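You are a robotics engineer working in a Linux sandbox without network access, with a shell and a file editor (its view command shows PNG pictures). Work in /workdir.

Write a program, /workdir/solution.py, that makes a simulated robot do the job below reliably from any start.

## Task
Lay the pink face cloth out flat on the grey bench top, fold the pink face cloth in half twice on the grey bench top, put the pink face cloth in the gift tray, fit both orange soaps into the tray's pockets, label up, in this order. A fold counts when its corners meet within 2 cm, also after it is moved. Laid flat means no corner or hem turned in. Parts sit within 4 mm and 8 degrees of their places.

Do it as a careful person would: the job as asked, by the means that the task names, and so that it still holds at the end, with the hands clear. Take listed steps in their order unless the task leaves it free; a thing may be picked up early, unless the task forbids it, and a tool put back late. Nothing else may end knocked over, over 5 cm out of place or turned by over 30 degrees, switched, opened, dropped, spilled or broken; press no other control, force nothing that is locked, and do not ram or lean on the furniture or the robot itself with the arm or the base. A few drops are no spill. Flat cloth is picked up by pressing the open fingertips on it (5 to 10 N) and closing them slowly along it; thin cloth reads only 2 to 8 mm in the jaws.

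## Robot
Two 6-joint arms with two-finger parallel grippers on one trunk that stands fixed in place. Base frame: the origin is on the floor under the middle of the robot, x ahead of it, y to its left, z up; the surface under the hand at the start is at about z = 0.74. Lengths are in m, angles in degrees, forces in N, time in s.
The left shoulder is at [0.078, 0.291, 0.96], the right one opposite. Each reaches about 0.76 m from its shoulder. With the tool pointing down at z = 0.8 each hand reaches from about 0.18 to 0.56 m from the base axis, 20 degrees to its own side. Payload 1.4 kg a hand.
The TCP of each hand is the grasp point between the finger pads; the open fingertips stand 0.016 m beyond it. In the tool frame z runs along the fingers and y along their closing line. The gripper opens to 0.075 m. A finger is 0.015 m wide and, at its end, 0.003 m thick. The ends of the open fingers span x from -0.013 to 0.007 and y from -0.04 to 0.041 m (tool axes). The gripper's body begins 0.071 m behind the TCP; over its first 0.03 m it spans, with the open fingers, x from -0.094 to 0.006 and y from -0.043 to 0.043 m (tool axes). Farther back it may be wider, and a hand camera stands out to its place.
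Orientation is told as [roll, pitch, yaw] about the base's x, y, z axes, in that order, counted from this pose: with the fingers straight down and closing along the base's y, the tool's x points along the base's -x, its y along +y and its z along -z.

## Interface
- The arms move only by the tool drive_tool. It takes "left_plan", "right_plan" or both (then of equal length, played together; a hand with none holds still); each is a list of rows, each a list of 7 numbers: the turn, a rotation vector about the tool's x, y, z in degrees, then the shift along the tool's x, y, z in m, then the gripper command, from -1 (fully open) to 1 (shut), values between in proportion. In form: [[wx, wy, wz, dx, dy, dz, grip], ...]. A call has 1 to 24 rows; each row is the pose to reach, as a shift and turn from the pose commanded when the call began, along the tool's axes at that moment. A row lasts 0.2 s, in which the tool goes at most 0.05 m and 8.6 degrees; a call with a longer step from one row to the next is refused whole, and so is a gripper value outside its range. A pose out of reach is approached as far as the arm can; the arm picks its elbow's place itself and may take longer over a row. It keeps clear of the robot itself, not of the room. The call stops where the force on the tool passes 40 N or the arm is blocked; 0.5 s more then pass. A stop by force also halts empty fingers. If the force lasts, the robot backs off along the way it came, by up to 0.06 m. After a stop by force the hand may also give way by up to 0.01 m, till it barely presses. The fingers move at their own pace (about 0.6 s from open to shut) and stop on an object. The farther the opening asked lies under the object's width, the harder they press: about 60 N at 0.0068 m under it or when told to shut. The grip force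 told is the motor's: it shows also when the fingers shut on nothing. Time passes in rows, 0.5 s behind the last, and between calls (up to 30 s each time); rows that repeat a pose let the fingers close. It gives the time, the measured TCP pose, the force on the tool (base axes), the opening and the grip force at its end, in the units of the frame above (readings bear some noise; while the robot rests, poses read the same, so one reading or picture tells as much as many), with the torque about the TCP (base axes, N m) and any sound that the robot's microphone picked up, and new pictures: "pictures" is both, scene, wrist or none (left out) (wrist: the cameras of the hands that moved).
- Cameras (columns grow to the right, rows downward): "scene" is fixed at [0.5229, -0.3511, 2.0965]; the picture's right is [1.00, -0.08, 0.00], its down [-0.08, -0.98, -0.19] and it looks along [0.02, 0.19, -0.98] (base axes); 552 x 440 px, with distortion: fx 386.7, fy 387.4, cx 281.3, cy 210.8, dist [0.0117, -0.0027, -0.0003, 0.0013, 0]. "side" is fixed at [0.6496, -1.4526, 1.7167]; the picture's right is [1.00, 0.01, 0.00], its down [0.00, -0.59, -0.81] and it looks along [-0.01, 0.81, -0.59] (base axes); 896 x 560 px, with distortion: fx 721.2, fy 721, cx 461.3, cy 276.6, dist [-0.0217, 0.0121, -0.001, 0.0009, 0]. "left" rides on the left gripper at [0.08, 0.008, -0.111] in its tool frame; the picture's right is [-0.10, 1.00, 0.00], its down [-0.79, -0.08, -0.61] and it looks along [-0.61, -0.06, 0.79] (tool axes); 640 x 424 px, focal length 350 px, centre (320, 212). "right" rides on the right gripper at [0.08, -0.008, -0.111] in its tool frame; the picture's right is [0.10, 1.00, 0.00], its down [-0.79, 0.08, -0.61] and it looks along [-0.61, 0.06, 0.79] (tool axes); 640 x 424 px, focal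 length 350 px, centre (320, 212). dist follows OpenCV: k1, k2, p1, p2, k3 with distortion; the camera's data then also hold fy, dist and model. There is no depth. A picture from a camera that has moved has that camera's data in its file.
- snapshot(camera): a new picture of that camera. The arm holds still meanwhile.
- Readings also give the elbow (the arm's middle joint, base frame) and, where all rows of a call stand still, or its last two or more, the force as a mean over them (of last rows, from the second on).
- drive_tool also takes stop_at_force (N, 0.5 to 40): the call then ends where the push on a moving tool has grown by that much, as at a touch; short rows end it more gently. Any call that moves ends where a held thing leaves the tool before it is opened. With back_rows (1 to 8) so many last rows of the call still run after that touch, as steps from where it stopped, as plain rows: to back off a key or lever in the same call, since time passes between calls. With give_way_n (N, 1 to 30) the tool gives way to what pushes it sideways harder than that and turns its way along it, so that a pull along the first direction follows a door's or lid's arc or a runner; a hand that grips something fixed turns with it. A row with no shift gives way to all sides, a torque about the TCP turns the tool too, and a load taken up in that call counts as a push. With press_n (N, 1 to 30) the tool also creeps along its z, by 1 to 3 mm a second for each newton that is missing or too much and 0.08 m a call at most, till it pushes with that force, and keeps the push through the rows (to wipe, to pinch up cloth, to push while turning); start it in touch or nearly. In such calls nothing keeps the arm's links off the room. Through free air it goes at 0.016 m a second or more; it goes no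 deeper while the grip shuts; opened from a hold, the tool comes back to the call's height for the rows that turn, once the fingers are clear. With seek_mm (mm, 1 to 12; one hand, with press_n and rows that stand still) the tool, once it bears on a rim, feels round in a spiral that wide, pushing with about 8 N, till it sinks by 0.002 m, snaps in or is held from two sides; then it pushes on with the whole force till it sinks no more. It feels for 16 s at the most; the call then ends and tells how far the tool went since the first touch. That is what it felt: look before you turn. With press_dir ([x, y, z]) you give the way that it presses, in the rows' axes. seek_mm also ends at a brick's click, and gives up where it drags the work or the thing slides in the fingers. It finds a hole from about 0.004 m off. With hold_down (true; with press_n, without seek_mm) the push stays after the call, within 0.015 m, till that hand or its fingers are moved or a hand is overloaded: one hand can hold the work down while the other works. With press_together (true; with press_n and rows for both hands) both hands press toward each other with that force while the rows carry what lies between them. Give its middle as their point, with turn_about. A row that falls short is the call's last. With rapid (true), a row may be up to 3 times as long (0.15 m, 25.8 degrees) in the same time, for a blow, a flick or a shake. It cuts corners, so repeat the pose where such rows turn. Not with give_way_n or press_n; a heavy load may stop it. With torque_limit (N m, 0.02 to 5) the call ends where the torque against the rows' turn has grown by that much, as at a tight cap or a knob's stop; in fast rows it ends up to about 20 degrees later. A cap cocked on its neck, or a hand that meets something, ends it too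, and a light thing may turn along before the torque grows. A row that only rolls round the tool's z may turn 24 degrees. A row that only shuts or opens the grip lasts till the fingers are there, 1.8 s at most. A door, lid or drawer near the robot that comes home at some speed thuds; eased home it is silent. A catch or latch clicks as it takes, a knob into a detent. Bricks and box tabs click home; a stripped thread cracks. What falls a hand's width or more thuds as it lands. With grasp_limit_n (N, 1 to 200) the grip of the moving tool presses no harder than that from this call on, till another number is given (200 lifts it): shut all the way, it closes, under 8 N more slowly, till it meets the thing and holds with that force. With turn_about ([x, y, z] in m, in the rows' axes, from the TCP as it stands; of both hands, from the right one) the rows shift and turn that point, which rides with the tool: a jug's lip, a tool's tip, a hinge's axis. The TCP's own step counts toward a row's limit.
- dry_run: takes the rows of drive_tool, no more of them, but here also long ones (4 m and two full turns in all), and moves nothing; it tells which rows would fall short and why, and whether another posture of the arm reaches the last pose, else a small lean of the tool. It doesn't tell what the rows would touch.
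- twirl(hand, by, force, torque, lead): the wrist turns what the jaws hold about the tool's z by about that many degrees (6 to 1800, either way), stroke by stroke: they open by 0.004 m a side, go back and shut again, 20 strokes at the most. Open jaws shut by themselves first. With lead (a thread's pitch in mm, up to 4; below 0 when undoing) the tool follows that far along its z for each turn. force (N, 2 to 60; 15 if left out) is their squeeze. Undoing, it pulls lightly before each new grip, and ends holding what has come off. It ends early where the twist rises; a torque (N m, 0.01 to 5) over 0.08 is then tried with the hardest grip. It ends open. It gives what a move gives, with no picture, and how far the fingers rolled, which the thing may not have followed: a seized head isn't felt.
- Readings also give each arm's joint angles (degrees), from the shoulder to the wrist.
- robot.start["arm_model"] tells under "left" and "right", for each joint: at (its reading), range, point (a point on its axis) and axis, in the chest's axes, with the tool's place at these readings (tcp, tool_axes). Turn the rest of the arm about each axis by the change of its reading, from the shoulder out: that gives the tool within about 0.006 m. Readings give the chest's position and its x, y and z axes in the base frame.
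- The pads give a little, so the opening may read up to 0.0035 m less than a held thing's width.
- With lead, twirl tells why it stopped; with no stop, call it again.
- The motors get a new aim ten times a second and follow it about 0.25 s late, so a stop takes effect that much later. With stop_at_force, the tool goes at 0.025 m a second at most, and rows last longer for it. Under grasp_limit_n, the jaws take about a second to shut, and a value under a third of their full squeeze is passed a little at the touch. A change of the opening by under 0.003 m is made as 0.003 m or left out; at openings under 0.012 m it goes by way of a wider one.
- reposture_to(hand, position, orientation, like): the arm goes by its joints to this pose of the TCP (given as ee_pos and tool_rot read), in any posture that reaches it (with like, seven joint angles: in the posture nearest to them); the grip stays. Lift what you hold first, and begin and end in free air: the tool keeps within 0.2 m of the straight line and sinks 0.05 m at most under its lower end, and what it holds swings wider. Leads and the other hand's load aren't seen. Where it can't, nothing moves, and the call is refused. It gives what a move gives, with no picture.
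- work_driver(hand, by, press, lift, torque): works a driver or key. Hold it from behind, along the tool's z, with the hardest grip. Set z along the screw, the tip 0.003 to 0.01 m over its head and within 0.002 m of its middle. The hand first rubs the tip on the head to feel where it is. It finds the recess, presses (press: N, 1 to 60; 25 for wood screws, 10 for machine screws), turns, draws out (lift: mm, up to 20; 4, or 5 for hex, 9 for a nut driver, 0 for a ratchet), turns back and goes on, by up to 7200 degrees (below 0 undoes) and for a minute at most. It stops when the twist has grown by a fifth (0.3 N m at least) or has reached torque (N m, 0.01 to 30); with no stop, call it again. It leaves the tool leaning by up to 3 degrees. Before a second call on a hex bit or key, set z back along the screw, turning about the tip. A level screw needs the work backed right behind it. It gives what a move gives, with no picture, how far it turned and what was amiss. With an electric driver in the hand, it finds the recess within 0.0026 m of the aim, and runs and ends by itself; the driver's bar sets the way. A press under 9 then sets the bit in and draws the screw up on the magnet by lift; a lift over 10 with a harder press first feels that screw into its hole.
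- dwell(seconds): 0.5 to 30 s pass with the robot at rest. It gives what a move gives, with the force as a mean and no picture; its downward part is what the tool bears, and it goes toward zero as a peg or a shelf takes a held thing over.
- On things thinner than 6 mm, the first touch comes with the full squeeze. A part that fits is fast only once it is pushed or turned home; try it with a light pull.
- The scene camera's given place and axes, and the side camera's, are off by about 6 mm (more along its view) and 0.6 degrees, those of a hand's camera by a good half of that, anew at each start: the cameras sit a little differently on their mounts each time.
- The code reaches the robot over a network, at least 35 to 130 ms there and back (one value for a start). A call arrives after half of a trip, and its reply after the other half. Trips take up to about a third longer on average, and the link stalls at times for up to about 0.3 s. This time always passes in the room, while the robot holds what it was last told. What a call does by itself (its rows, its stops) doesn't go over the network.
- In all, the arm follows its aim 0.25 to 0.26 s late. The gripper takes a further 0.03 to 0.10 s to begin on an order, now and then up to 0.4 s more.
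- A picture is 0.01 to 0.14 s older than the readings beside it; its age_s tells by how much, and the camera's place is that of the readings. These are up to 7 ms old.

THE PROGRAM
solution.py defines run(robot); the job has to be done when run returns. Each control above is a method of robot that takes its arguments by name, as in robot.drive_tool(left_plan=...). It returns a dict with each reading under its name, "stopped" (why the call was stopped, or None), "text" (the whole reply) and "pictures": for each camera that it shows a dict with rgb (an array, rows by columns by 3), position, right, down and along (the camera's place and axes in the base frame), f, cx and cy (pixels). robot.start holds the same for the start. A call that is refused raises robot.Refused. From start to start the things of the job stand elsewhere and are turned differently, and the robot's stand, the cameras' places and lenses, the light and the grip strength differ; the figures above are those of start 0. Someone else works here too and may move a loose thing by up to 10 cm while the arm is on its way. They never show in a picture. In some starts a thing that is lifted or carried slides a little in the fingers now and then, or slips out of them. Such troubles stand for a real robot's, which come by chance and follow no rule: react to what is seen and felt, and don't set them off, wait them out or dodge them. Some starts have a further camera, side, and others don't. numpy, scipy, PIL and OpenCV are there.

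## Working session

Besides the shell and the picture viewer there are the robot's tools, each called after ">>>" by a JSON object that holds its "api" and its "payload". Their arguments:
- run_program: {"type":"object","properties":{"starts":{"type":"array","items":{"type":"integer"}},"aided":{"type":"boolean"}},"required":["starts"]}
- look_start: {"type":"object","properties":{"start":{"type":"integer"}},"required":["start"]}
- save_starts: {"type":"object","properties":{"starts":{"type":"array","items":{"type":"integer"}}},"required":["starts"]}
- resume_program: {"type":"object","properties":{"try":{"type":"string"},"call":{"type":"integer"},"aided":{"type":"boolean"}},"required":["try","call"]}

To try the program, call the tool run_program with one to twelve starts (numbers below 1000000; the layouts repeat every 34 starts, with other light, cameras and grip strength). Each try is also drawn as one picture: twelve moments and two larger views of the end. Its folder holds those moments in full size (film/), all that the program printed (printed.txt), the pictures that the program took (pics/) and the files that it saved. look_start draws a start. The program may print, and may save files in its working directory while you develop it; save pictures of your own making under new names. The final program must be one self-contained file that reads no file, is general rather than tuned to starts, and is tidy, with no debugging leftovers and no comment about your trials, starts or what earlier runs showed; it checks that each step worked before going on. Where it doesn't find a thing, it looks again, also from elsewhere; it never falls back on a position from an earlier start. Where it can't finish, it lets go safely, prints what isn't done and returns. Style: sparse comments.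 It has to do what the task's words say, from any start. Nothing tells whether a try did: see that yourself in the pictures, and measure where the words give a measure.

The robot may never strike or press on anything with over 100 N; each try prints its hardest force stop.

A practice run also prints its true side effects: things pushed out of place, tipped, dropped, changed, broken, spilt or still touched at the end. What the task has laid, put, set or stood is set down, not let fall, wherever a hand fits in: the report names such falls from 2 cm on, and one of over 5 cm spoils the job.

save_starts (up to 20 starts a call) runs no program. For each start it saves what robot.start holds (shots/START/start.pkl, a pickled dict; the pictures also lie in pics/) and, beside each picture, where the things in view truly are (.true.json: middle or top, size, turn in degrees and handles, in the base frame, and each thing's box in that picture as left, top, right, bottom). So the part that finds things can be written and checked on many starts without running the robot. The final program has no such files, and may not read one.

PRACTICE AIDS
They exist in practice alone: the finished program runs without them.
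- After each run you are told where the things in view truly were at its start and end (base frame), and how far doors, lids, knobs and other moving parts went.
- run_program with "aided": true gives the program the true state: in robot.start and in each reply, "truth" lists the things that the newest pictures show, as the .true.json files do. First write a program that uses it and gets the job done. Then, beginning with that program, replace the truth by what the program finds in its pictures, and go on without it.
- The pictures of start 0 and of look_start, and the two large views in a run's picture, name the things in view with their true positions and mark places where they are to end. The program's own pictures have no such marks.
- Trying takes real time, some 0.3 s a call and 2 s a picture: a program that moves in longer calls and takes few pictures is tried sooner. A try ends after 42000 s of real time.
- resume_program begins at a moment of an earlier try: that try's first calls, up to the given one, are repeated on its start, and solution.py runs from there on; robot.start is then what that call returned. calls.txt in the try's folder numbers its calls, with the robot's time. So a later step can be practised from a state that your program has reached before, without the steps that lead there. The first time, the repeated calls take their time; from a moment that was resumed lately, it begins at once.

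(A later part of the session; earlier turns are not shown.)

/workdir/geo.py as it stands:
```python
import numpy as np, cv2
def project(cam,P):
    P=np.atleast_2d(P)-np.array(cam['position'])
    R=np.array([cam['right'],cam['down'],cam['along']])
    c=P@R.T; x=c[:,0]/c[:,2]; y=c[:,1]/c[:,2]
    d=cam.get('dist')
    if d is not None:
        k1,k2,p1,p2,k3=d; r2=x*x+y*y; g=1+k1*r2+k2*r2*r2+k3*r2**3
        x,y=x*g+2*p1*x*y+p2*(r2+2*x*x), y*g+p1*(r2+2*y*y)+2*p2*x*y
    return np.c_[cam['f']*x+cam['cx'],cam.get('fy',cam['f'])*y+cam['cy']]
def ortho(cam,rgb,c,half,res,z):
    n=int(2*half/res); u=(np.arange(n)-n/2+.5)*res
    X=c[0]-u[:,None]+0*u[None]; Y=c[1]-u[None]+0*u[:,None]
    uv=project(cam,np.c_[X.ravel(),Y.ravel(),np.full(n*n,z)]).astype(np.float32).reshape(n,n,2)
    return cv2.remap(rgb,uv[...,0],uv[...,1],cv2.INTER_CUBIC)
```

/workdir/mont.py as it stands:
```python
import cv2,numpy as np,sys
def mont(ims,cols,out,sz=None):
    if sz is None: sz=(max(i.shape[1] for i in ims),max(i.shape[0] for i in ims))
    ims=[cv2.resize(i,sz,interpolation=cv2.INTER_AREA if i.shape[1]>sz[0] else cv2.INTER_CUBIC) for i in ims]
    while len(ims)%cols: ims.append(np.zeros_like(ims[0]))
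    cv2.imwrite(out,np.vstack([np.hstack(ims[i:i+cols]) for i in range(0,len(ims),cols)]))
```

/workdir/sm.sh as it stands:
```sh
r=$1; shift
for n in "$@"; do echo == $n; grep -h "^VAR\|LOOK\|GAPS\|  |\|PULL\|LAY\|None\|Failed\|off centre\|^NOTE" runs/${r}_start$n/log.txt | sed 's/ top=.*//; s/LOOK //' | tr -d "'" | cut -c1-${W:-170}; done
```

```bash
cd /workdir; W=150 sh sm.sh 014 2 3 12 19 22 26 5 9 10 8 4 33
```

```text
== 2
VAR {corner: 15, o: 0.008, skew: 0.0, d3: 0.03, lean3: 40, slide: 0.065}
t=3/9 area=0.37 angles=[100, 123, 97, 106] open=0.36
PULL left [0.584 0.334] [0.31  0.255]
t=34/184 area=0.77 angles=[94, 95, 130, 84] open=0.77
PULL left [0.517 0.124] [0.39  0.005]
t=58/273 area=0.81 angles=[103, 109, 88, 93] open=0.82
LAY edge rapid [0.28 0.24] [0.39 0.01]
t=93/453 area=1.00 angles=[94, 102, 91, 97] open=1.0
t=127/651 area=0.51 angles=[106, 115, 91, 100] open=0.51
GAPS fold1 1-0:[-13, 6] 2-3:[5, 16] 0-3:[1, 266] 1-2:[-17, 256] z [8, 19, 16, 3] max 272
t=154/802 area=0.28 angles=[95, 118, 88, 97] open=0.28
GAPS fold2 1-0:[-14, 5] 2-3:[11, 4] 0-3:[7, 28] 1-2:[-18, 28] z [7, 20, 13, 29] max 33
  tray None {rough: 0.41, tray: [0.45, 0.39, 0.4, 0.39, 0.35, 0.42, 0.35, 0.42, 0.36, 0.42]}
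t=195/999 area=0.26 angles=[109, 101, 85, 101] open=0.26
GAPS stow 1-0:[-18, 1] 2-3:[7, 18] 0-3:[14, 22] 1-2:[-10, 6] z [12, 37, 19, 34] max 26
off centre 0.005299403903972826 0.03002952330157081
  | [stopped in row 5 (right hand): the held thing left the tool; the commanded pose is now the measured one]
  | [stopped in row 5 (right hand): the held thing left the tool; the commanded pose is now the measured one]
  | EXC Traceback (most recent call last):
    raise Failed(f{2 - len(self.seated)} of the soaps not seated)
<run_path>.Failed: 1 of the soaps not seated
== 3
VAR {corner: 15, o: 0.012, skew: 0.0, d3: 0.03, lean3: 40, slide: 0.065}
t=4/9 area=0.37 angles=[98, 110, 97, 108] open=0.36
PULL left [0.487 0.198] [0.32  0.015]
t=33/206 area=0.79 angles=[94, 101, 137, 90] open=0.78
LAY edge  [ 0.57 -0.02] [0.33 0.02]
  | DRY left hand would fall short: row 3 (row 3: the arm would meet the other arm; short by 0.003 m and 0.0 degrees; no clear posture reaches the las
  | [right hand out of reach, approached as far as the arm can: row 2 (row 2: the arm would meet the other arm; short by 0.021 m and 1.0 degrees)]
t=51/245 area=0.79 angles=[95, 100, 135, 94] open=0.78
LAY edge rapid [ 0.57 -0.02] [0.33 0.02]
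  | DRY left hand would fall short: row 13, 14 (row 13: the arm would meet the other arm; short by 0.041 m and 3.0 degrees; another posture of the arm
t=54/251 area=0.79 angles=[94, 98, 136, 94] open=0.78
PULL left [0.383 0.2  ] [0.31  0.255]
t=78/380 area=0.80 angles=[94, 102, 126, 93] open=0.79
LAY corner  [0.52 0.04] [0.26 0.08]
  | DRY left hand would fall short: row 14 (row 14: the arm would meet the other arm; short by 0.032 m and 4.0 degrees; another posture of the arm rea
t=80/385 area=0.80 angles=[94, 102, 125, 92] open=0.79
LAY corner rapid [0.52 0.04] [0.26 0.08]
  | DRY left hand would fall short: row 14 (row 14: the arm would meet the other arm; short by 0.033 m and 4.0 degrees; another posture of the arm rea
t=82/391 area=0.80 angles=[92, 102, 125, 95] open=0.79
PULL left [0.259 0.079] [0.32  0.015]
t=114/593 area=0.81 angles=[93, 96, 131, 90] open=0.8
LAY corner  [0.53 0.03] [0.27 0.01]
  | [left hand out of reach, approached as far as the arm can: row 24 (row 24: the arm would meet the other arm; short by 0.025 m and 3.0 degrees), ri
t=128/631 area=0.80 angles=[94, 97, 130, 89] open=0.8
LAY corner rapid [0.53 0.03] [0.27 0.01]
  | DRY left hand would fall short: row 13 (row 13: the arm would meet the other arm; short by 0.01 m and 1.0 degrees; another posture of the arm reac
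t=131/636 area=0.81 angles=[91, 97, 129, 89] open=0.8
PULL left [0.272 0.013] [0.31  0.255]
  | EXC Traceback (most recent call last):
    raise Failed(the cloth does not lie flat)
<run_path>.Failed: the cloth does not lie flat
== 12
VAR {corner: -15, o: 0.008, skew: 0.008, d3: 0.04, lean3: 40, slide: 0.065}
t=3/9 area=0.38 angles=[103, 139, 100, 116] open=0.37
PULL left [0.465 0.307] [0.31  0.135]
  sight left None [0. 0.] 0.29
t=12/28 area=0.38 angles=[100, 140, 100, 113] open=0.37
PULL left [0.463 0.309] [0.31  0.135]
t=35/152 area=0.80 angles=[95, 104, 133, 83] open=0.78
LAY edge rapid [0.55 0.09] [0.3  0.13]
  | DRY left hand would fall short: row 14, 15 (row 14: the arm would meet the other arm; short by 0.014 m and 2.0 degrees; another posture of the arm
t=37/164 area=0.80 angles=[98, 105, 134, 88] open=0.78
LAY edge  [0.55 0.09] [0.3  0.13]
  | [stopped in row 4 (left hand): the arm was blocked (arm near the other arm); the commanded pose is now the measured one]
t=53/197 area=0.80 angles=[98, 101, 132, 88] open=0.78
LAY corner rapid [0.55 0.09] [0.3  0.13]
  | [left hand out of reach, approached as far as the arm can: row 6 (row 6: the arm would meet the other arm; short by 0.013 m and 2.0 degrees), righ
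t=70/234 area=0.80 angles=[96, 105, 133, 85] open=0.78
LAY corner  [0.55 0.09] [0.3  0.13]
  | [stopped in row 6 (left hand): the arm was blocked (arm near the other arm); the commanded pose is now the measured one]
t=88/268 area=0.80 angles=[100, 107, 133, 84] open=0.78
PULL left [0.551 0.088] [0.51  0.005]
t=121/395 area=0.84 angles=[93, 101, 109, 94] open=0.82
LAY corner rapid [0.27 0.15] [0.48 0.  ]
t=156/598 area=0.98 angles=[91, 97, 88, 87] open=0.97
t=192/810 area=0.51 angles=[115, 111, 94, 105] open=0.51
GAPS fold1 1-0:[-9, 6] 2-3:[9, 11] 0-3:[3, 268] 1-2:[-15, 264] z [5, 12, 16, 3] max 275
t=222/981 area=0.27 angles=[98, 120, 92, 103] open=0.27
GAPS fold2 1-0:[-9, 6] 2-3:[17, 20] 0-3:[33, 13] 1-2:[7, -1] z [4, 9, 17, 33] max 35
t=259/1175 area=0.29 angles=[119, 127, 127, 97] open=0.27
GAPS stow 1-0:[-96, 36] 2-3:[-106, 66] 0-3:[-6, 29] 1-2:[5, -1] z [43, 3, 12, 46] max 125
off centre -0.05349790699607227 0.04730923485362459
t=368/1468 area=0.29 angles=[117, 126, 128, 96] open=0.27
GAPS end 1-0:[-96, 36] 2-3:[-106, 66] 0-3:[-6, 29] 1-2:[5, -1] z [43, 3, 12, 46] max 125
== 19
VAR {corner: 15, o: 0.012, skew: 0.008, d3: 0.04, lean3: 40, slide: 0.065}
t=2/7 area=0.37 angles=[104, 139, 120, 96, 120] open=0.37
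PULL left [0.467 0.442] [0.31  0.255]
t=36/231 area=0.74 angles=[103, 94, 138, 95] open=0.73
PULL left [0.454 0.211] [0.3   0.095]
t=63/361 area=0.74 angles=[94, 96, 95, 56] open=0.73
LAY edge  [0.52 0.2 ] [0.29 0.1 ]
NOTE doubled
t=89/471 area=0.74 angles=[93, 95, 95, 54] open=0.73
LAY edge rapid [0.52 0.21] [0.29 0.09]
t=124/684 area=1.00 angles=[99, 95, 95, 98] open=0.99
t=155/889 area=0.53 angles=[115, 95, 97, 96] open=0.53
GAPS fold1 1-0:[-22, -266] 2-3:[-11, -263] 0-3:[-1, -10] 1-2:[-11, -13] z [3, 5, 17, 9] max 277
t=185/1047 area=0.28 angles=[103, 99, 100, 100] open=0.28
GAPS fold2 1-0:[-16, -21] 2-3:[2, -25] 0-3:[-1, -10] 1-2:[-18, -6] z [3, 38, 21, 6] max 35
  | [stopped in row 10 (right hand): the force on the tool passed its limit at 40 N (the readings are from after the stop); the commanded pose is now 
  tray None {rough: 0.4, tray: [0.59, 0.6, 0.62, 0.59, 0.61, 0.6, 0.61, 0.61, 0.6, 0.59]}
t=222/1262 area=0.25 angles=[107, 96, 103, 101] open=0.25
GAPS stow 1-0:[-20, -16] 2-3:[20, -20] 0-3:[25, -16] 1-2:[-15, -12] z [13, 47, 35, 38] max 32
off centre -0.0061895789664105074 0.014907884681206362
t=316/1567 area=0.25 angles=[106, 98, 104, 101] open=0.25
GAPS end 1-0:[-19, -16] 2-3:[21, -18] 0-3:[26, -14] 1-2:[-14, -12] z [13, 47, 33, 38] max 31
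== 22
VAR {corner: 15, o: 0.008, skew: 0.0, d3: 0.03, lean3: 40, slide: 0.045}
t=3/10 area=0.36 angles=[99, 112, 97, 119] open=0.36
PULL left [0.457 0.283] [0.31  0.135]
t=26/138 area=0.66 angles=[100, 99, 92] open=0.67
LAY edge rapid [0.62 0.23] [0.47 0.08]
t=60/331 area=1.00 angles=[97, 92, 100, 97] open=1.0
  | ["left hand out of reach, approached as far as the arm can: row 1 (row 1: the arm cant take that pose from this posture; short by 0.0 m and 3.0 de
t=96/575 area=0.50 angles=[101, 98, 92, 93] open=0.51
GAPS fold1 1-0:[-24, -266] 2-3:[-15, -261] 0-3:[7, -5] 1-2:[-2, -10] z [5, 4, 11, 17] max 271
t=129/765 area=0.27 angles=[93, 103, 95, 101] open=0.28
GAPS fold2 1-0:[-8, -27] 2-3:[4, -18] 0-3:[5, -4] 1-2:[-6, -14] z [3, 32, 21, 13] max 31
  tray None {rough: 0.34, tray: [0.46, 0.4, 0.4, 0.42, 0.4, 0.44, 0.4, 0.41, 0.39, 0.46]}
t=168/1012 area=0.24 angles=[120, 109, 103, 103] open=0.22
GAPS stow 1-0:[-2, 15] 2-3:[8, 3] 0-3:[9, -22] 1-2:[-1, -9] z [8, 39, 13, 9] max 25
off centre 0.010156906580550006 0.00825719654906383
  | ["right hand out of reach, approached as far as the arm can: row 1 (row 1: the arm cant take that pose from this posture; short by 0.0 m and 3.0 d
  | EXC Traceback (most recent call last):
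    raise Failed(f{2 - len(self.seated)} of the soaps not seated)
<run_path>.Failed: 1 of the soaps not seated
== 26
VAR {corner: -15, o: 0.012, skew: 0.0, d3: 0.03, lean3: 40, slide: 0.045}
t=3/8 area=0.36 angles=[101, 138, 111, 97, 114] open=0.35
PULL left [0.446 0.223] [0.32  0.015]
t=27/125 area=0.55 angles=[112, 98, 132, 128, 84] open=0.55
PULL left [0.308 0.018] [0.31  0.255]
t=59/311 area=0.57 angles=[94, 135, 85, 116, 118] open=0.57
PULL left [0.309 0.144] [0.32  0.015]
t=87/471 area=0.70 angles=[128, 95, 139, 88] open=0.7
PULL left [0.217 0.149] [0.31  0.255]
t=115/646 area=0.67 angles=[95, 95, 98] open=0.67
LAY corner  [0.52 0.08] [0.27 0.02]
  | [stopped in row 8 (left hand): the held thing left the tool; the commanded pose is now the measured one]
  | [right hand out of reach, approached as far as the arm can: row 3 (row 3: the arm would meet the other arm; short by 0.005 m and 0.0 degrees)]
  | [right hand out of reach, approached as far as the arm can: row 1 (row 1: the arm would meet the other arm; short by 0.016 m and 0.0 degrees)]
t=149/843 area=0.66 angles=[98, 135, 132, 98, 94] open=0.65
LAY corner rapid [0.52 0.08] [0.27 0.02]
  | [left hand out of reach, approached as far as the arm can: row 1 (row 1: the arm would meet the other arm; short by 0.021 m and 3.0 degrees), righ
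t=165/881 area=0.66 angles=[100, 135, 129, 99, 95] open=0.65
PULL left [0.516 0.081] [0.51  0.005]
t=200/1051 area=0.80 angles=[89, 99, 95, 97] open=0.79
LAY corner  [0.33 0.26] [0.25 0.01]
NOTE doubled
t=233/1266 area=0.79 angles=[94, 99, 106, 95] open=0.78
LAY edge rapid [0.49 0.25] [ 0.51 -0.01]
t=266/1431 area=1.02 angles=[98, 93, 93, 98] open=1.0
t=303/1652 area=0.52 angles=[96, 112, 93, 98] open=0.52
GAPS fold1 1-0:[12, -10] 2-3:[-6, -21] 0-3:[-2, 258] 1-2:[16, 268] z [14, 3, 3, 19] max 279
t=331/1814 area=0.28 angles=[93, 135, 121, 92, 99] open=0.28
GAPS fold2 1-0:[12, -11] 2-3:[-16, 4] 0-3:[-22, 38] 1-2:[6, 23] z [13, 3, 22, 7] max 44
  sight right None [ 2. 39.] 0.82
t=350/1860 area=0.28 angles=[93, 136, 122, 92, 98] open=0.28
GAPS stow 1-0:[7, 15] 2-3:[1, -16] 0-3:[-29, -33] 1-2:[-23, -2] z [13, 3, 22, 7] max 44
off centre -0.5735537878349336 -0.09297321449949937
  sight right None [ 2. 39.] 0.83
t=370/1906 area=0.28 angles=[93, 135, 122, 92, 97] open=0.28
GAPS stow 1-0:[7, 15] 2-3:[1, -16] 0-3:[-29, -33] 1-2:[-23, -2] z [13, 3, 22, 7] max 44
off centre -0.5736066656876952 -0.09301968859211508
== 5
VAR {corner: 15, o: 0.008, skew: 0.008, d3: 0.04, lean3: 50, slide: 0.045}
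t=3/7 area=0.41 angles=[106, 128, 99] open=0.39
PULL left [0.478 0.404] [0.31  0.255]
t=23/111 area=0.81 angles=[95, 100, 134, 94] open=0.78
PULL left [0.546 0.182] [0.42  0.005]
t=48/219 area=0.88 angles=[101, 107, 108, 94] open=0.86
LAY edge rapid [0.26 0.2 ] [ 0.4  -0.01]
t=80/370 area=1.03 angles=[92, 94, 95, 100] open=1.0
t=113/552 area=0.53 angles=[107, 117, 92, 96] open=0.52
GAPS fold1 1-0:[-17, 10] 2-3:[9, 10] 0-3:[38, 265] 1-2:[13, 265] z [3, 15, 15, 3] max 275
t=137/702 area=0.27 angles=[98, 98, 115, 103] open=0.27
GAPS fold2 1-0:[-17, 9] 2-3:[9, 6] 0-3:[8, 2] 1-2:[-18, 5] z [3, 7, 12, 30] max 19
  tray None {rough: 0.3, tray: [0.01, 0.37, 0.4, 0.45, 0.34, 0.46, 0.34, 0.44, 0.34, 0.46]}
t=174/914 area=0.26 angles=[105, 135, 110, 90, 110] open=0.26
GAPS stow 1-0:[-24, 17] 2-3:[14, -4] 0-3:[19, -21] 1-2:[-19, 0] z [8, 8, 13, 25] max 29
off centre 0.004712326925736817 0.013673602065469933
t=254/1125 area=0.26 angles=[106, 135, 107, 90, 110] open=0.26
GAPS end 1-0:[-25, 17] 2-3:[14, -4] 0-3:[19, -21] 1-2:[-20, 0] z [8, 8, 13, 25] max 30
== 9
VAR {corner: 15, o: 0.012, skew: 0.008, d3: 0.04, lean3: 50, slide: 0.045}
t=2/7 area=0.39 angles=[105, 142, 127, 100, 137] open=0.37
PULL left [0.464 0.408] [0.31  0.238]
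t=23/130 area=0.81 angles=[97, 104, 101] open=0.79
LAY corner  [0.54 0.17] [0.3  0.24]
  | DRY left hand would fall short: row 17, 18 (row 17: the arm would meet the other arm; short by 0.022 m and 5.0 degrees; another posture of the arm
t=25/135 area=0.81 angles=[96, 105, 101] open=0.79
PULL left [0.542 0.174] [0.48  0.107]
t=54/269 area=0.84 angles=[89, 112, 98] open=0.82
LAY corner rapid [0.28 0.24] [0.49 0.11]
t=101/555 area=0.97 angles=[97, 99, 86, 81] open=0.97
t=138/789 area=0.52 angles=[114, 108, 93, 105] open=0.5
GAPS fold1 1-0:[-8, 9] 2-3:[9, 14] 0-3:[17, 267] 1-2:[0, 263] z [3, 12, 8, 3] max 277
t=163/942 area=0.27 angles=[95, 119, 91, 96] open=0.27
GAPS fold2 1-0:[-7, 9] 2-3:[7, 1] 0-3:[-3, 10] 1-2:[-17, 19] z [3, 8, 16, 29] max 25
  | [stopped in row 13 (right hand): the force on the tool passed its limit at 44 N (the readings are from after the stop); the commanded pose is now 
  | [stopped in row 5 (right hand): the arm was blocked (hand on something outside); the commanded pose is now the measured one]
  tray None {rough: 0.25, tray: [0.01, 0.42, 0.43, 0.41, 0.41, 0.42, 0.42, 0.42, 0.4, 0.41]}
t=203/1150 area=0.20 angles=[121, 90, 88, 109] open=0.21
GAPS stow 1-0:[-15, 10] 2-3:[-8, 11] 0-3:[-28, 8] 1-2:[-35, 7] z [39, 54, 67, 75] max 47
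off centre -0.012352360063848636 0.033638990182103784
t=397/1783 area=0.20 angles=[120, 90, 88, 109] open=0.21
GAPS end 1-0:[-14, 11] 2-3:[-8, 11] 0-3:[-29, 7] 1-2:[-35, 7] z [39, 54, 67, 75] max 47
== 10
VAR {corner: -15, o: 0.008, skew: 0.0, d3: 0.03, lean3: 50, slide: 0.0}
t=2/7 area=0.39 angles=[104, 119, 97] open=0.39
PULL left [0.496 0.461] [0.31  0.255]
t=24/130 area=0.81 angles=[96, 95, 86] open=0.79
LAY corner rapid [0.56 0.2 ] [0.3  0.25]
  | [right hand out of reach, approached as far as the arm can: row 10 (row 10: the arm would meet the other arm; short by 0.01 m and 1.0 degrees)]
  | [right hand out of reach, approached as far as the arm can: row 1 (row 1: the arm would meet the other arm; short by 0.014 m and 1.0 degrees)]
t=44/180 area=0.81 angles=[95, 96, 86] open=0.79
LAY corner  [0.56 0.2 ] [0.31 0.25]
  | DRY left hand would fall short: row 17, 18 (row 17: the arm would meet the other arm; short by 0.015 m and 3.0 degrees; another posture of the arm
t=47/186 area=0.81 angles=[97, 97, 85] open=0.79
PULL left [0.555 0.203] [0.45  0.005]
t=71/282 area=0.87 angles=[89, 106, 93, 90] open=0.86
LAY corner rapid [0.27 0.2 ] [0.44 0.01]
t=110/510 area=0.99 angles=[97, 98, 86, 80] open=0.97
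t=142/707 area=0.51 angles=[103, 96, 95, 93] open=0.5
GAPS fold1 1-0:[3, 9] 2-3:[8, 11] 0-3:[10, 267] 1-2:[5, 265] z [3, 13, 14, 3] max 276
t=173/883 area=0.27 angles=[95, 95, 99, 101] open=0.27
GAPS fold2 1-0:[4, 9] 2-3:[15, 23] 0-3:[17, 22] 1-2:[6, 8] z [3, 10, 18, 37] max 37
t=209/1081 area=0.29 angles=[138, 138, 103, 97, 142, 96] open=0.29
GAPS stow 1-0:[-32, 39] 2-3:[-37, 77] 0-3:[0, 41] 1-2:[6, 3] z [12, 25, 38, 42] max 86
off centre -0.008144967248915762 0.040080703860796534
t=291/1287 area=0.28 angles=[95, 138, 138, 102, 98] open=0.29
GAPS end 1-0:[-32, 39] 2-3:[-37, 77] 0-3:[1, 41] 1-2:[5, 3] z [12, 25, 38, 42] max 86
== 8
VAR {corner: 15, o: 0.012, skew: 0.0, d3: 0.03, lean3: 50, slide: 0.0}
t=4/11 area=0.44 angles=[106, 110, 88, 74] open=0.43
PULL left [0.445 0.221] [0.32  0.015]
t=28/118 area=0.77 angles=[95, 107, 118, 100] open=0.75
LAY edge  [0.58 0.01] [0.33 0.02]
  | DRY left hand would fall short: row 3 (row 3: the arm would meet the other arm; short by 0.004 m and 0.0 degrees; another posture of the arm reach
  | [right hand out of reach, approached as far as the arm can: row 3 (row 3: the arm would meet the other arm; short by 0.005 m and 0.0 degrees)]
t=44/161 area=0.77 angles=[95, 105, 117, 98] open=0.75
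LAY edge rapid [0.58 0.01] [0.33 0.02]
  | [left hand out of reach, approached as far as the arm can: row 2 (row 2: the arm would meet the other arm; short by 0.024 m and 2.0 degrees)]
t=62/196 area=0.77 angles=[95, 107, 118, 99] open=0.75
LAY corner  [0.58 0.01] [0.33 0.02]
  | DRY left hand would fall short: row 12, 13 (row 12: the arm would meet the other arm; short by 0.009 m and 1.0 degrees; another posture of the arm
t=65/200 area=0.77 angles=[95, 106, 116, 99] open=0.75
LAY corner rapid [0.58 0.01] [0.33 0.02]
  | DRY left hand would fall short: row 12, 13 (row 12: the arm would meet the other arm; short by 0.009 m and 1.0 degrees; another posture of the arm
t=67/205 area=0.77 angles=[96, 108, 116, 99] open=0.75
PULL left [0.367 0.215] [0.31  0.135]
t=88/326 area=0.62 angles=[96, 100, 83, 100] open=0.61
LAY edge  [0.48 0.24] [0.3  0.13]
NOTE doubled
t=123/543 area=0.59 angles=[97, 94, 91, 96] open=0.58
PULL left [0.349 0.055] [0.3   0.095]
t=154/740 area=0.62 angles=[97, 98, 83, 87] open=0.61
PULL left [0.287 0.099] [0.31  0.255]
t=176/867 area=0.59 angles=[100, 99, 87, 62] open=0.57
LAY edge rapid [0.31 0.27] [0.38 0.03]
  | EXC Traceback (most recent call last):
    raise Failed(the cloth does not lie flat)
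<run_path>.Failed: the cloth does not lie flat
== 4
VAR {corner: 15, o: 0.008, skew: 0.008, d3: 0.04, lean3: 50, slide: 0.0}
t=4/8 area=0.49 angles=[109, 128, 98, 96] open=0.48
PULL left [0.509 0.243] [0.31  0.255]
  | ["left hand out of reach, approached as far as the arm can: row 1 (row 1: the arm cant take that pose from this posture; short by 0.0 m and 3.0 de
t=29/130 area=0.75 angles=[96, 123, 87, 95] open=0.74
LAY edge rapid [0.3  0.26] [0.46 0.06]
t=62/295 area=1.01 angles=[96, 94, 93, 97] open=1.0
t=97/479 area=0.52 angles=[132, 120, 93, 103] open=0.52
GAPS fold1 1-0:[-15, 9] 2-3:[17, 16] 0-3:[8, 267] 1-2:[-25, 260] z [5, 17, 10, 3] max 276
t=127/671 area=0.27 angles=[100, 101, 89, 102] open=0.27
GAPS fold2 1-0:[-14, 9] 2-3:[12, 7] 0-3:[10, 5] 1-2:[-17, 7] z [4, 14, 19, 31] max 18
  | [stopped in row 9 (right hand): the force on the tool passed its limit at 40 N (the readings are from after the stop); the commanded pose is now t
t=165/920 area=0.24 angles=[103, 110, 91, 106] open=0.24
GAPS stow 1-0:[-15, 16] 2-3:[4, 4] 0-3:[-16, 7] 1-2:[-35, 19] z [8, 13, 8, 19] max 40
off centre -0.027966569007797835 0.020302302840249933
t=240/1134 area=0.24 angles=[101, 112, 90, 105] open=0.24
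GAPS end 1-0:[-15, 16] 2-3:[4, 4] 0-3:[-16, 7] 1-2:[-35, 19] z [8, 13, 8, 19] max 40
== 33
VAR {corner: -15, o: 0.012, skew: 0.008, d3: 0.04, lean3: 50, slide: 0.0}
t=3/9 area=0.40 angles=[101, 119, 96, 60] open=0.4
PULL left [0.427 0.251] [0.32  0.015]
t=27/129 area=0.75 angles=[97, 102, 119, 96] open=0.75
LAY edge  [0.57 0.02] [0.32 0.01]
t=64/314 area=1.00 angles=[91, 96, 94, 94] open=1.0
t=99/490 area=0.53 angles=[95, 123, 93, 95] open=0.54
GAPS fold1 1-0:[-2, 19] 2-3:[-21, 11] 0-3:[8, -268] 1-2:[28, -260] z [3, 19, 13, 7] max 280
t=127/660 area=0.29 angles=[94, 128, 95, 109] open=0.29
GAPS fold2 1-0:[4, 5] 2-3:[-22, 9] 0-3:[7, -21] 1-2:[33, -25] z [18, 6, 12, 6] max 40
  sight right None [12. 20.] 0.95
t=149/726 area=0.29 angles=[95, 126, 95, 108] open=0.29
GAPS stow 1-0:[1, 6] 2-3:[-23, -5] 0-3:[17, -14] 1-2:[40, -3] z [18, 6, 12, 6] max 40
off centre -0.19820333341038365 0.4219407901667967
  sight right None [68. 18.] 0.78
t=174/793 area=0.29 angles=[94, 127, 94, 109] open=0.29
GAPS stow 1-0:[1, 6] 2-3:[-23, -5] 0-3:[17, -14] 1-2:[40, -3] z [18, 6, 12, 6] max 40
off centre -0.19811100232781767 0.4220271126824504
```

```bash
cd /workdir; cat ov.py; python3 ov.py 014 11 "(0.42,0.10)" 175
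```

```text
import sys,glob,cv2,json,re
from mont import mont
from geo import *
run=sys.argv[1]; cols=int(sys.argv[2]); c=eval(sys.argv[3]) if len(sys.argv)>3 else (0.42,0.17); px=int(sys.argv[4]) if len(sys.argv)>4 else 300
ims=[]
for d in sorted(glob.glob('runs/'+run+'*/'),key=lambda s:int(re.findall(r'start(\d+)',s)[0])):
    for f in sorted(glob.glob(d+'pics/*_scene.png'))[1:]:
        cam=json.load(open(f[:-3]+'json')) if glob.glob(f[:-3]+'json') else json.load(open(d+'pics/000_scene.json'))
        im=ortho(cam,cv2.imread(f),c,0.27,0.54/px,0.743)
        cv2.putText(im,re.findall(r'start(\d+)',d)[0]+':'+f.split('/')[-1][:3],(5,20),0,0.6,(0,0,255),2); ims.append(im)
mont(ims,cols,'v/m0.png'); print(len(ims))
120
```

View /workdir/v/m0.png

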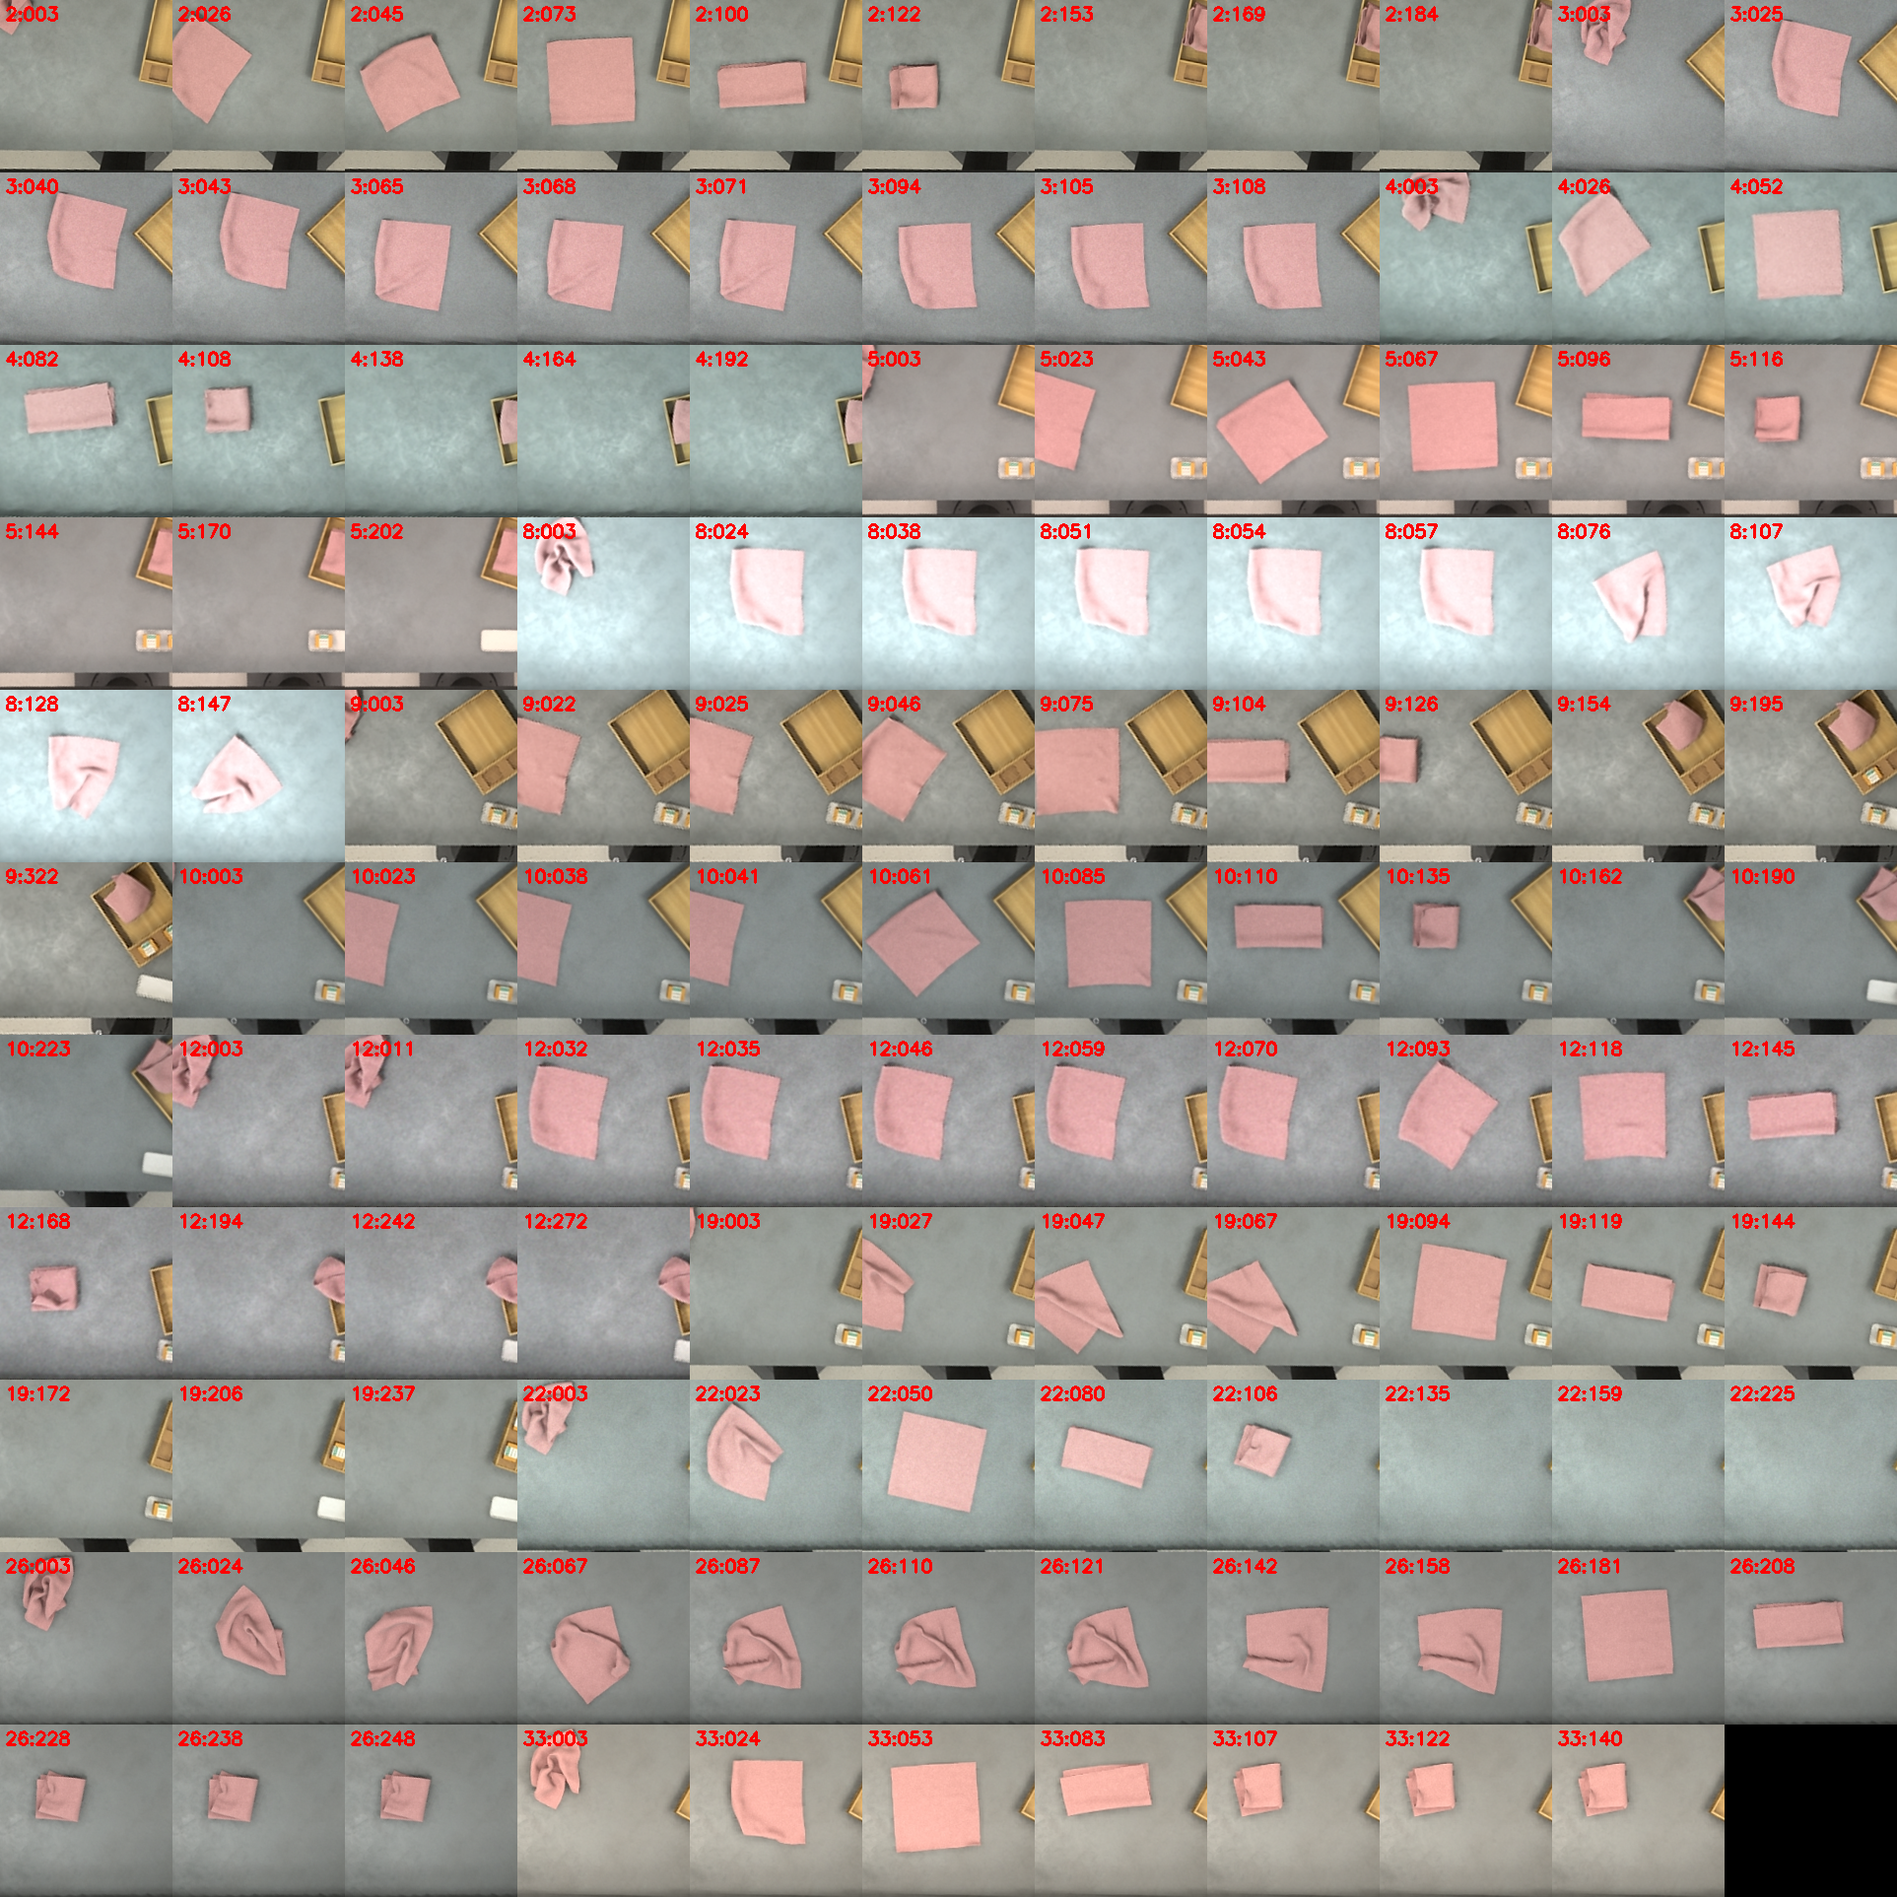

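```bash
cd /workdir; cat pv.py sv.py; ls runs/014_start5/pics | tr '\n' ' ' | cut -c1-3000; echo; sed -n '/^FOLD1/,/^off centre/p' runs/014_start5/log.txt | cut -c1-200
```

```text
import sys,glob,cv2
from mont import mont
d=glob.glob('runs/'+sys.argv[1]+'*')[0]; cols=int(sys.argv[2]); w=int(sys.argv[3])
fs=[]
for a in sys.argv[4:]: fs+=sorted(glob.glob(d+'/pics/'+a+'*.png')) or sorted(glob.glob(d+'/'+a+'*.png')) or sorted(glob.glob(d+'/'+a+'*.jpg'))
ims=[]
for f in fs:
    im=cv2.imread(f); cv2.putText(im,f.split('/')[-1][:-4],(5,22),0,0.7,(0,0,255),2); ims.append(im)
mont(ims,cols,'v/m0.png',(w,int(w*ims[0].shape[0]/ims[0].shape[1]))); print(len(ims))
import sys,glob,cv2,json,re,numpy as np
from mont import mont
for f in ('a_base','b_vision'): exec(open(f'src/{f}.py').read())
run=sys.argv[1]; c=eval(sys.argv[2]); r=float(sys.argv[3]); ims=[]
for a in sys.argv[4:]:
    n,k=a.split(':')
    for f in sorted(glob.glob(f'runs/{run}_start{n}/pics/{k}*_side.png')):
        if '000_' in f: continue
        cam=json.load(open(f'runs/{run}_start{n}/pics/000_side.json')); im=cv2.imread(f); cam['rgb']=im; v=View(cam)
        u=v.pixels(np.array(c)); s=r*cam['f']/norm(v.at-c); M=np.array([[150/s,0,150-150/s*u[0]],[0,150/s,150-150/s*u[1]]])
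        im=cv2.warpAffine(im,M,(300,300),flags=cv2.INTER_CUBIC); cv2.putText(im,n+':'+f.split('/')[-1][:3],(5,20),0,0.6,(0,0,255),2); ims.append(im)
mont(ims,6,'v/m0.png'); print(len(ims))
000_left.json 000_left.png 000_right.json 000_right.png 000_scene.json 000_scene.png 000_side.json 000_side.png 003_scene.json 003_scene.png 005_left.json 005_left.png 010_left.json 010_left.png 023_scene.json 023_scene.png 025_left.json 025_left.png 029_left.json 029_left.png 043_scene.json 043_scene.png 047_left.json 047_left.png 047_right.json 047_right.png 050_left.json 050_left.png 050_right.json 050_right.png 059_side.json 059_side.png 067_scene.json 067_scene.png 071_left.json 071_left.png 071_right.json 071_right.png 076_left.json 076_left.png 076_right.json 076_right.png 082_left.json 082_left.png 082_right.json 082_right.png 085_left.json 085_left.png 085_right.json 085_right.png 087_left.json 087_left.png 087_right.json 087_right.png 096_scene.json 096_scene.png 098_left.json 098_left.png 102_left.json 102_left.png 106_left.json 106_left.png 110_left.json 110_left.png 116_scene.json 116_scene.png 119_right.json 119_right.png 125_right.json 125_right.png 130_right.json 130_right.png 132_right.json 132_right.png 133_side.json 133_side.png 135_right.json 135_right.png 137_side.json 137_side.png 139_right.json 139_right.png 144_scene.json 144_scene.png 146_right.json 146_right.png 149_right.json 149_right.png 154_right.json 154_right.png 156_right.json 156_right.png 158_right.json 158_right.png 162_right.json 162_right.png 163_right.json 163_right.png 165_right.json 165_right.png 170_scene.json 170_scene.png 172_right.json 172_right.png 175_right.json 175_right.png 178_right.json 178_right.png 181_right.json 181_right.png 183_right.json 183_right.png 189_right.json 189_right.png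 194_right.json 194_right.png 195_right.json 195_right.png 198_right.json 198_right.png 202_scene.json 202_scene.png 

FOLD1
  sight left [-1. -2.] [-10.  17.] 0.94
  sight right [0. 3.] [-7. -5.] 0.98
  sight left [1. 0.] [-11.  15.] 0.94
  sight right [0. 1.] [-7. -2.] 0.97
  touch   t=91 l p=[0.288 0.265 0.761] e=[-1.1  0.   1.3] rot=[  7.  -2. -87.] F=[ 1. -0.  4.] w=0.0422 ff=0.0
  touch   t=91 r p=[0.305 0.012 0.762] e=[0.8 0.3 3.1] rot=[-7. -2. 93.] F=[-0.  1.  7.] w=0.042 ff=0.0
  pinch   t=95 l p=[0.305 0.262 0.755] e=[-5.  -4.1 -1.1] rot=[  6.  -3. -87.] F=[-6. -1.  7.] w=0.0027 ff=18.9
  pinch   t=95 r p=[0.317 0.014 0.761] e=[-8.7  1.1  5. ] rot=[-5. -2. 93.] F=[-7. -6. 10.] w=0.0036 ff=55.5
  regrip  t=96 l p=[0.307 0.262 0.754] e=[-2.8 -4.2 -1.6] rot=[  6.  -3. -87.] F=[-5. -1.  6.] w=0.0023 ff=56.8
  carry   t=100 l p=[0.442 0.277 0.812] e=[ 2.1 -4.7  1.3] rot=[  1.  -1. -87.] F=[-8. -1.  2.] w=0.0023 ff=55.6
  carry   t=100 r p=[0.462 0.03  0.81 ] e=[-4.5  3.2 -0.4] rot=[-6. -5. 93.] F=[-9. -7.  1.] w=0.0036 ff=56.3
  sight left [ 8. -5.] [-10.  15.] 0.98
  sight right [ -5. -10.] [-7. -1.] 0.95
  carry   t=102 l p=[0.469 0.272 0.789] e=[ 3.2 -5.3  3.5] rot=[  1.  -1. -87.] F=[-10.   0.   1.] w=0.0023 ff=55.6
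  carry   t=102 r p=[0.478 0.023 0.79 ] e=[-1.2  6.   4. ] rot=[-7. -6. 94.] F=[-2. -0.  3.] w=0.0036 ff=55.7
  sight left [ 2. -3.] [-2. 10.] 0.97
  sight right [0. 1.] [-12. -11.] 0.96
  carry   t=103 l p=[0.491 0.269 0.77 ] e=[ 0.9 -6.4  3.2] rot=[  0.  -1. -87.] F=[-10.  -2.   2.] w=0.0023 ff=56.3
  carry   t=103 r p=[0.495 0.021 0.769] e=[-5.4  1.9  2.6] rot=[-9. -7. 94.] F=[-12.  -8.   2.] w=0.0036 ff=55.9
  placed  t=105 l p=[0.489 0.273 0.766] e=[-0.7 -2.4 -0.7] rot=[ -0.  -1. -88.] F=[ 1. -2.  2.] w=0.0023 ff=56.1
  placed  t=105 r p=[0.5   0.022 0.766] e=[-0.8  3.5 -0.6] rot=[-10.  -7.  94.] F=[-3.  0.  3.] w=0.0036 ff=56.3
LOOK t=113/552 area=0.53 angles=[107, 117, 92, 96] open=0.52 top=0.762 oc=[[0.531, 0.259, 0.743], [0.514, 0.268, 0.755], [0.515, 0.003, 0.755], [0.507, -0.007, 0.743]]
GAPS fold1 1-0:[-17, 10] 2-3:[9, 10] 0-3:[38, 265] 1-2:[13, 265] z [3, 15, 15, 3] max 275
FOLD2
  sight left [ 7. -4.] [-10.  15.] 0.92
  sight left [3. 0.] [-3. 11.] 0.9
  touch   t=122 l p=[0.456 0.019 0.763] e=[2.4 4.9 1.6] rot=[ 14. -17.  -3.] F=[-9.  6.  2.] w=0.0496 ff=0.1
  pinch   t=126 l p=[0.462 0.031 0.759] e=[ 7.3 -7.   1.8] rot=[ 12. -18.  -3.] F=[ 6. -9.  5.] w=0.0063 ff=26.9
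  carry   t=130 l p=[0.48  0.228 0.803] e=[ 2.1  6.8 -2.5] rot=[ 0.  0. -2.] F=[2. 0. 3.] w=0.0053 ff=56.0
  sight left [-16. -10.] [ 0. 11.] 0.93
  carry   t=131 l p=[0.465 0.245 0.775] e=[0.2 0.6 0.3] rot=[-0.  0. -2.] F=[ 4. -2.  4.] w=0.0053 ff=56.3
  placed  t=132 l p=[0.465 0.245 0.775] e=[0.2 0.7 0.1] rot=[-0.  0. -2.] F=[ 4. -2.  3.] w=0.0053 ff=56.0
LOOK t=137/702 area=0.27 angles=[98, 98, 115, 103] open=0.27 top=0.787 oc=[[0.515, 0.261, 0.743], [0.498, 0.269, 0.747], [0.516, 0.265, 0.752], [0.507, 0.259, 0.77]]
GAPS fold2 1-0:[-17, 9] 2-3:[9, 6] 0-3:[8, 2] 1-2:[-18, 5] z [3, 7, 12, 30] max 19
STOW
  sight right [9. 4.] [-7. -1.] 0.95
  sight right [0. 2.] [2. 3.] 0.94
  touch   t=150 r p=[0.465 0.137 0.78 ] e=[2.4 1.1 5.1] rot=[50. -0.  2.] F=[-11.  -7.   4.] w=0.0617 ff=0.1
  pinch   t=154 r p=[0.472 0.165 0.76 ] e=[10.9 -2.5  5.6] rot=[50. -2.  0.] F=[-11. -10.  11.] w=0.0073 ff=38.4
  carry   t=157 r p=[0.464 0.186 0.901] e=[ 3.8 -0.3 -3.4] rot=[54. -4.  1.] F=[-1.  0. -4.] w=0.0069 ff=37.1
  carry   t=161 r p=[ 0.585 -0.154  0.907] e=[ 5.7 -6.7  1.4] rot=[ 50.  -2. -18.] F=[-16.   1.  -2.] w=0.0069 ff=36.1
  tray None {'rough': 0.3, 'tray': [0.01, 0.37, 0.4, 0.45, 0.34, 0.46, 0.34, 0.44, 0.34, 0.46]}
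  carry   t=166 r p=[ 0.557 -0.22   0.772] e=[3.2 2.7 4.3] rot=[ 51.  -1. -18.] F=[-2.  2.  4.] w=0.0069 ff=36.5
  carry   t=169 r p=[ 0.543 -0.27   0.843] e=[ 4.5 -0.1  2.9] rot=[ 51.  -1. -19.] F=[-0.  2. -5.] w=0.0279 ff=0.2
LOOK t=174/914 area=0.26 angles=[105, 135, 110, 90, 110] open=0.26 top=0.791 oc=[[0.643, -0.152, 0.748], [0.626, -0.128, 0.748], [0.644, -0.134, 0.753], [0.632, -0.126, 0.765]]
GAPS stow 1-0:[-24, 17] 2-3:[14, -4] 0-3:[19, -21] 1-2:[-19, 0] z [8, 8, 13, 25] max 29
off centre 0.004712326925736817 0.013673602065469933
```

```bash
cd /workdir; python3 pv.py 014_start5 4 480 087 098 102 106 110 119 125 130 132 135 139 133 137
```

```text
14
```

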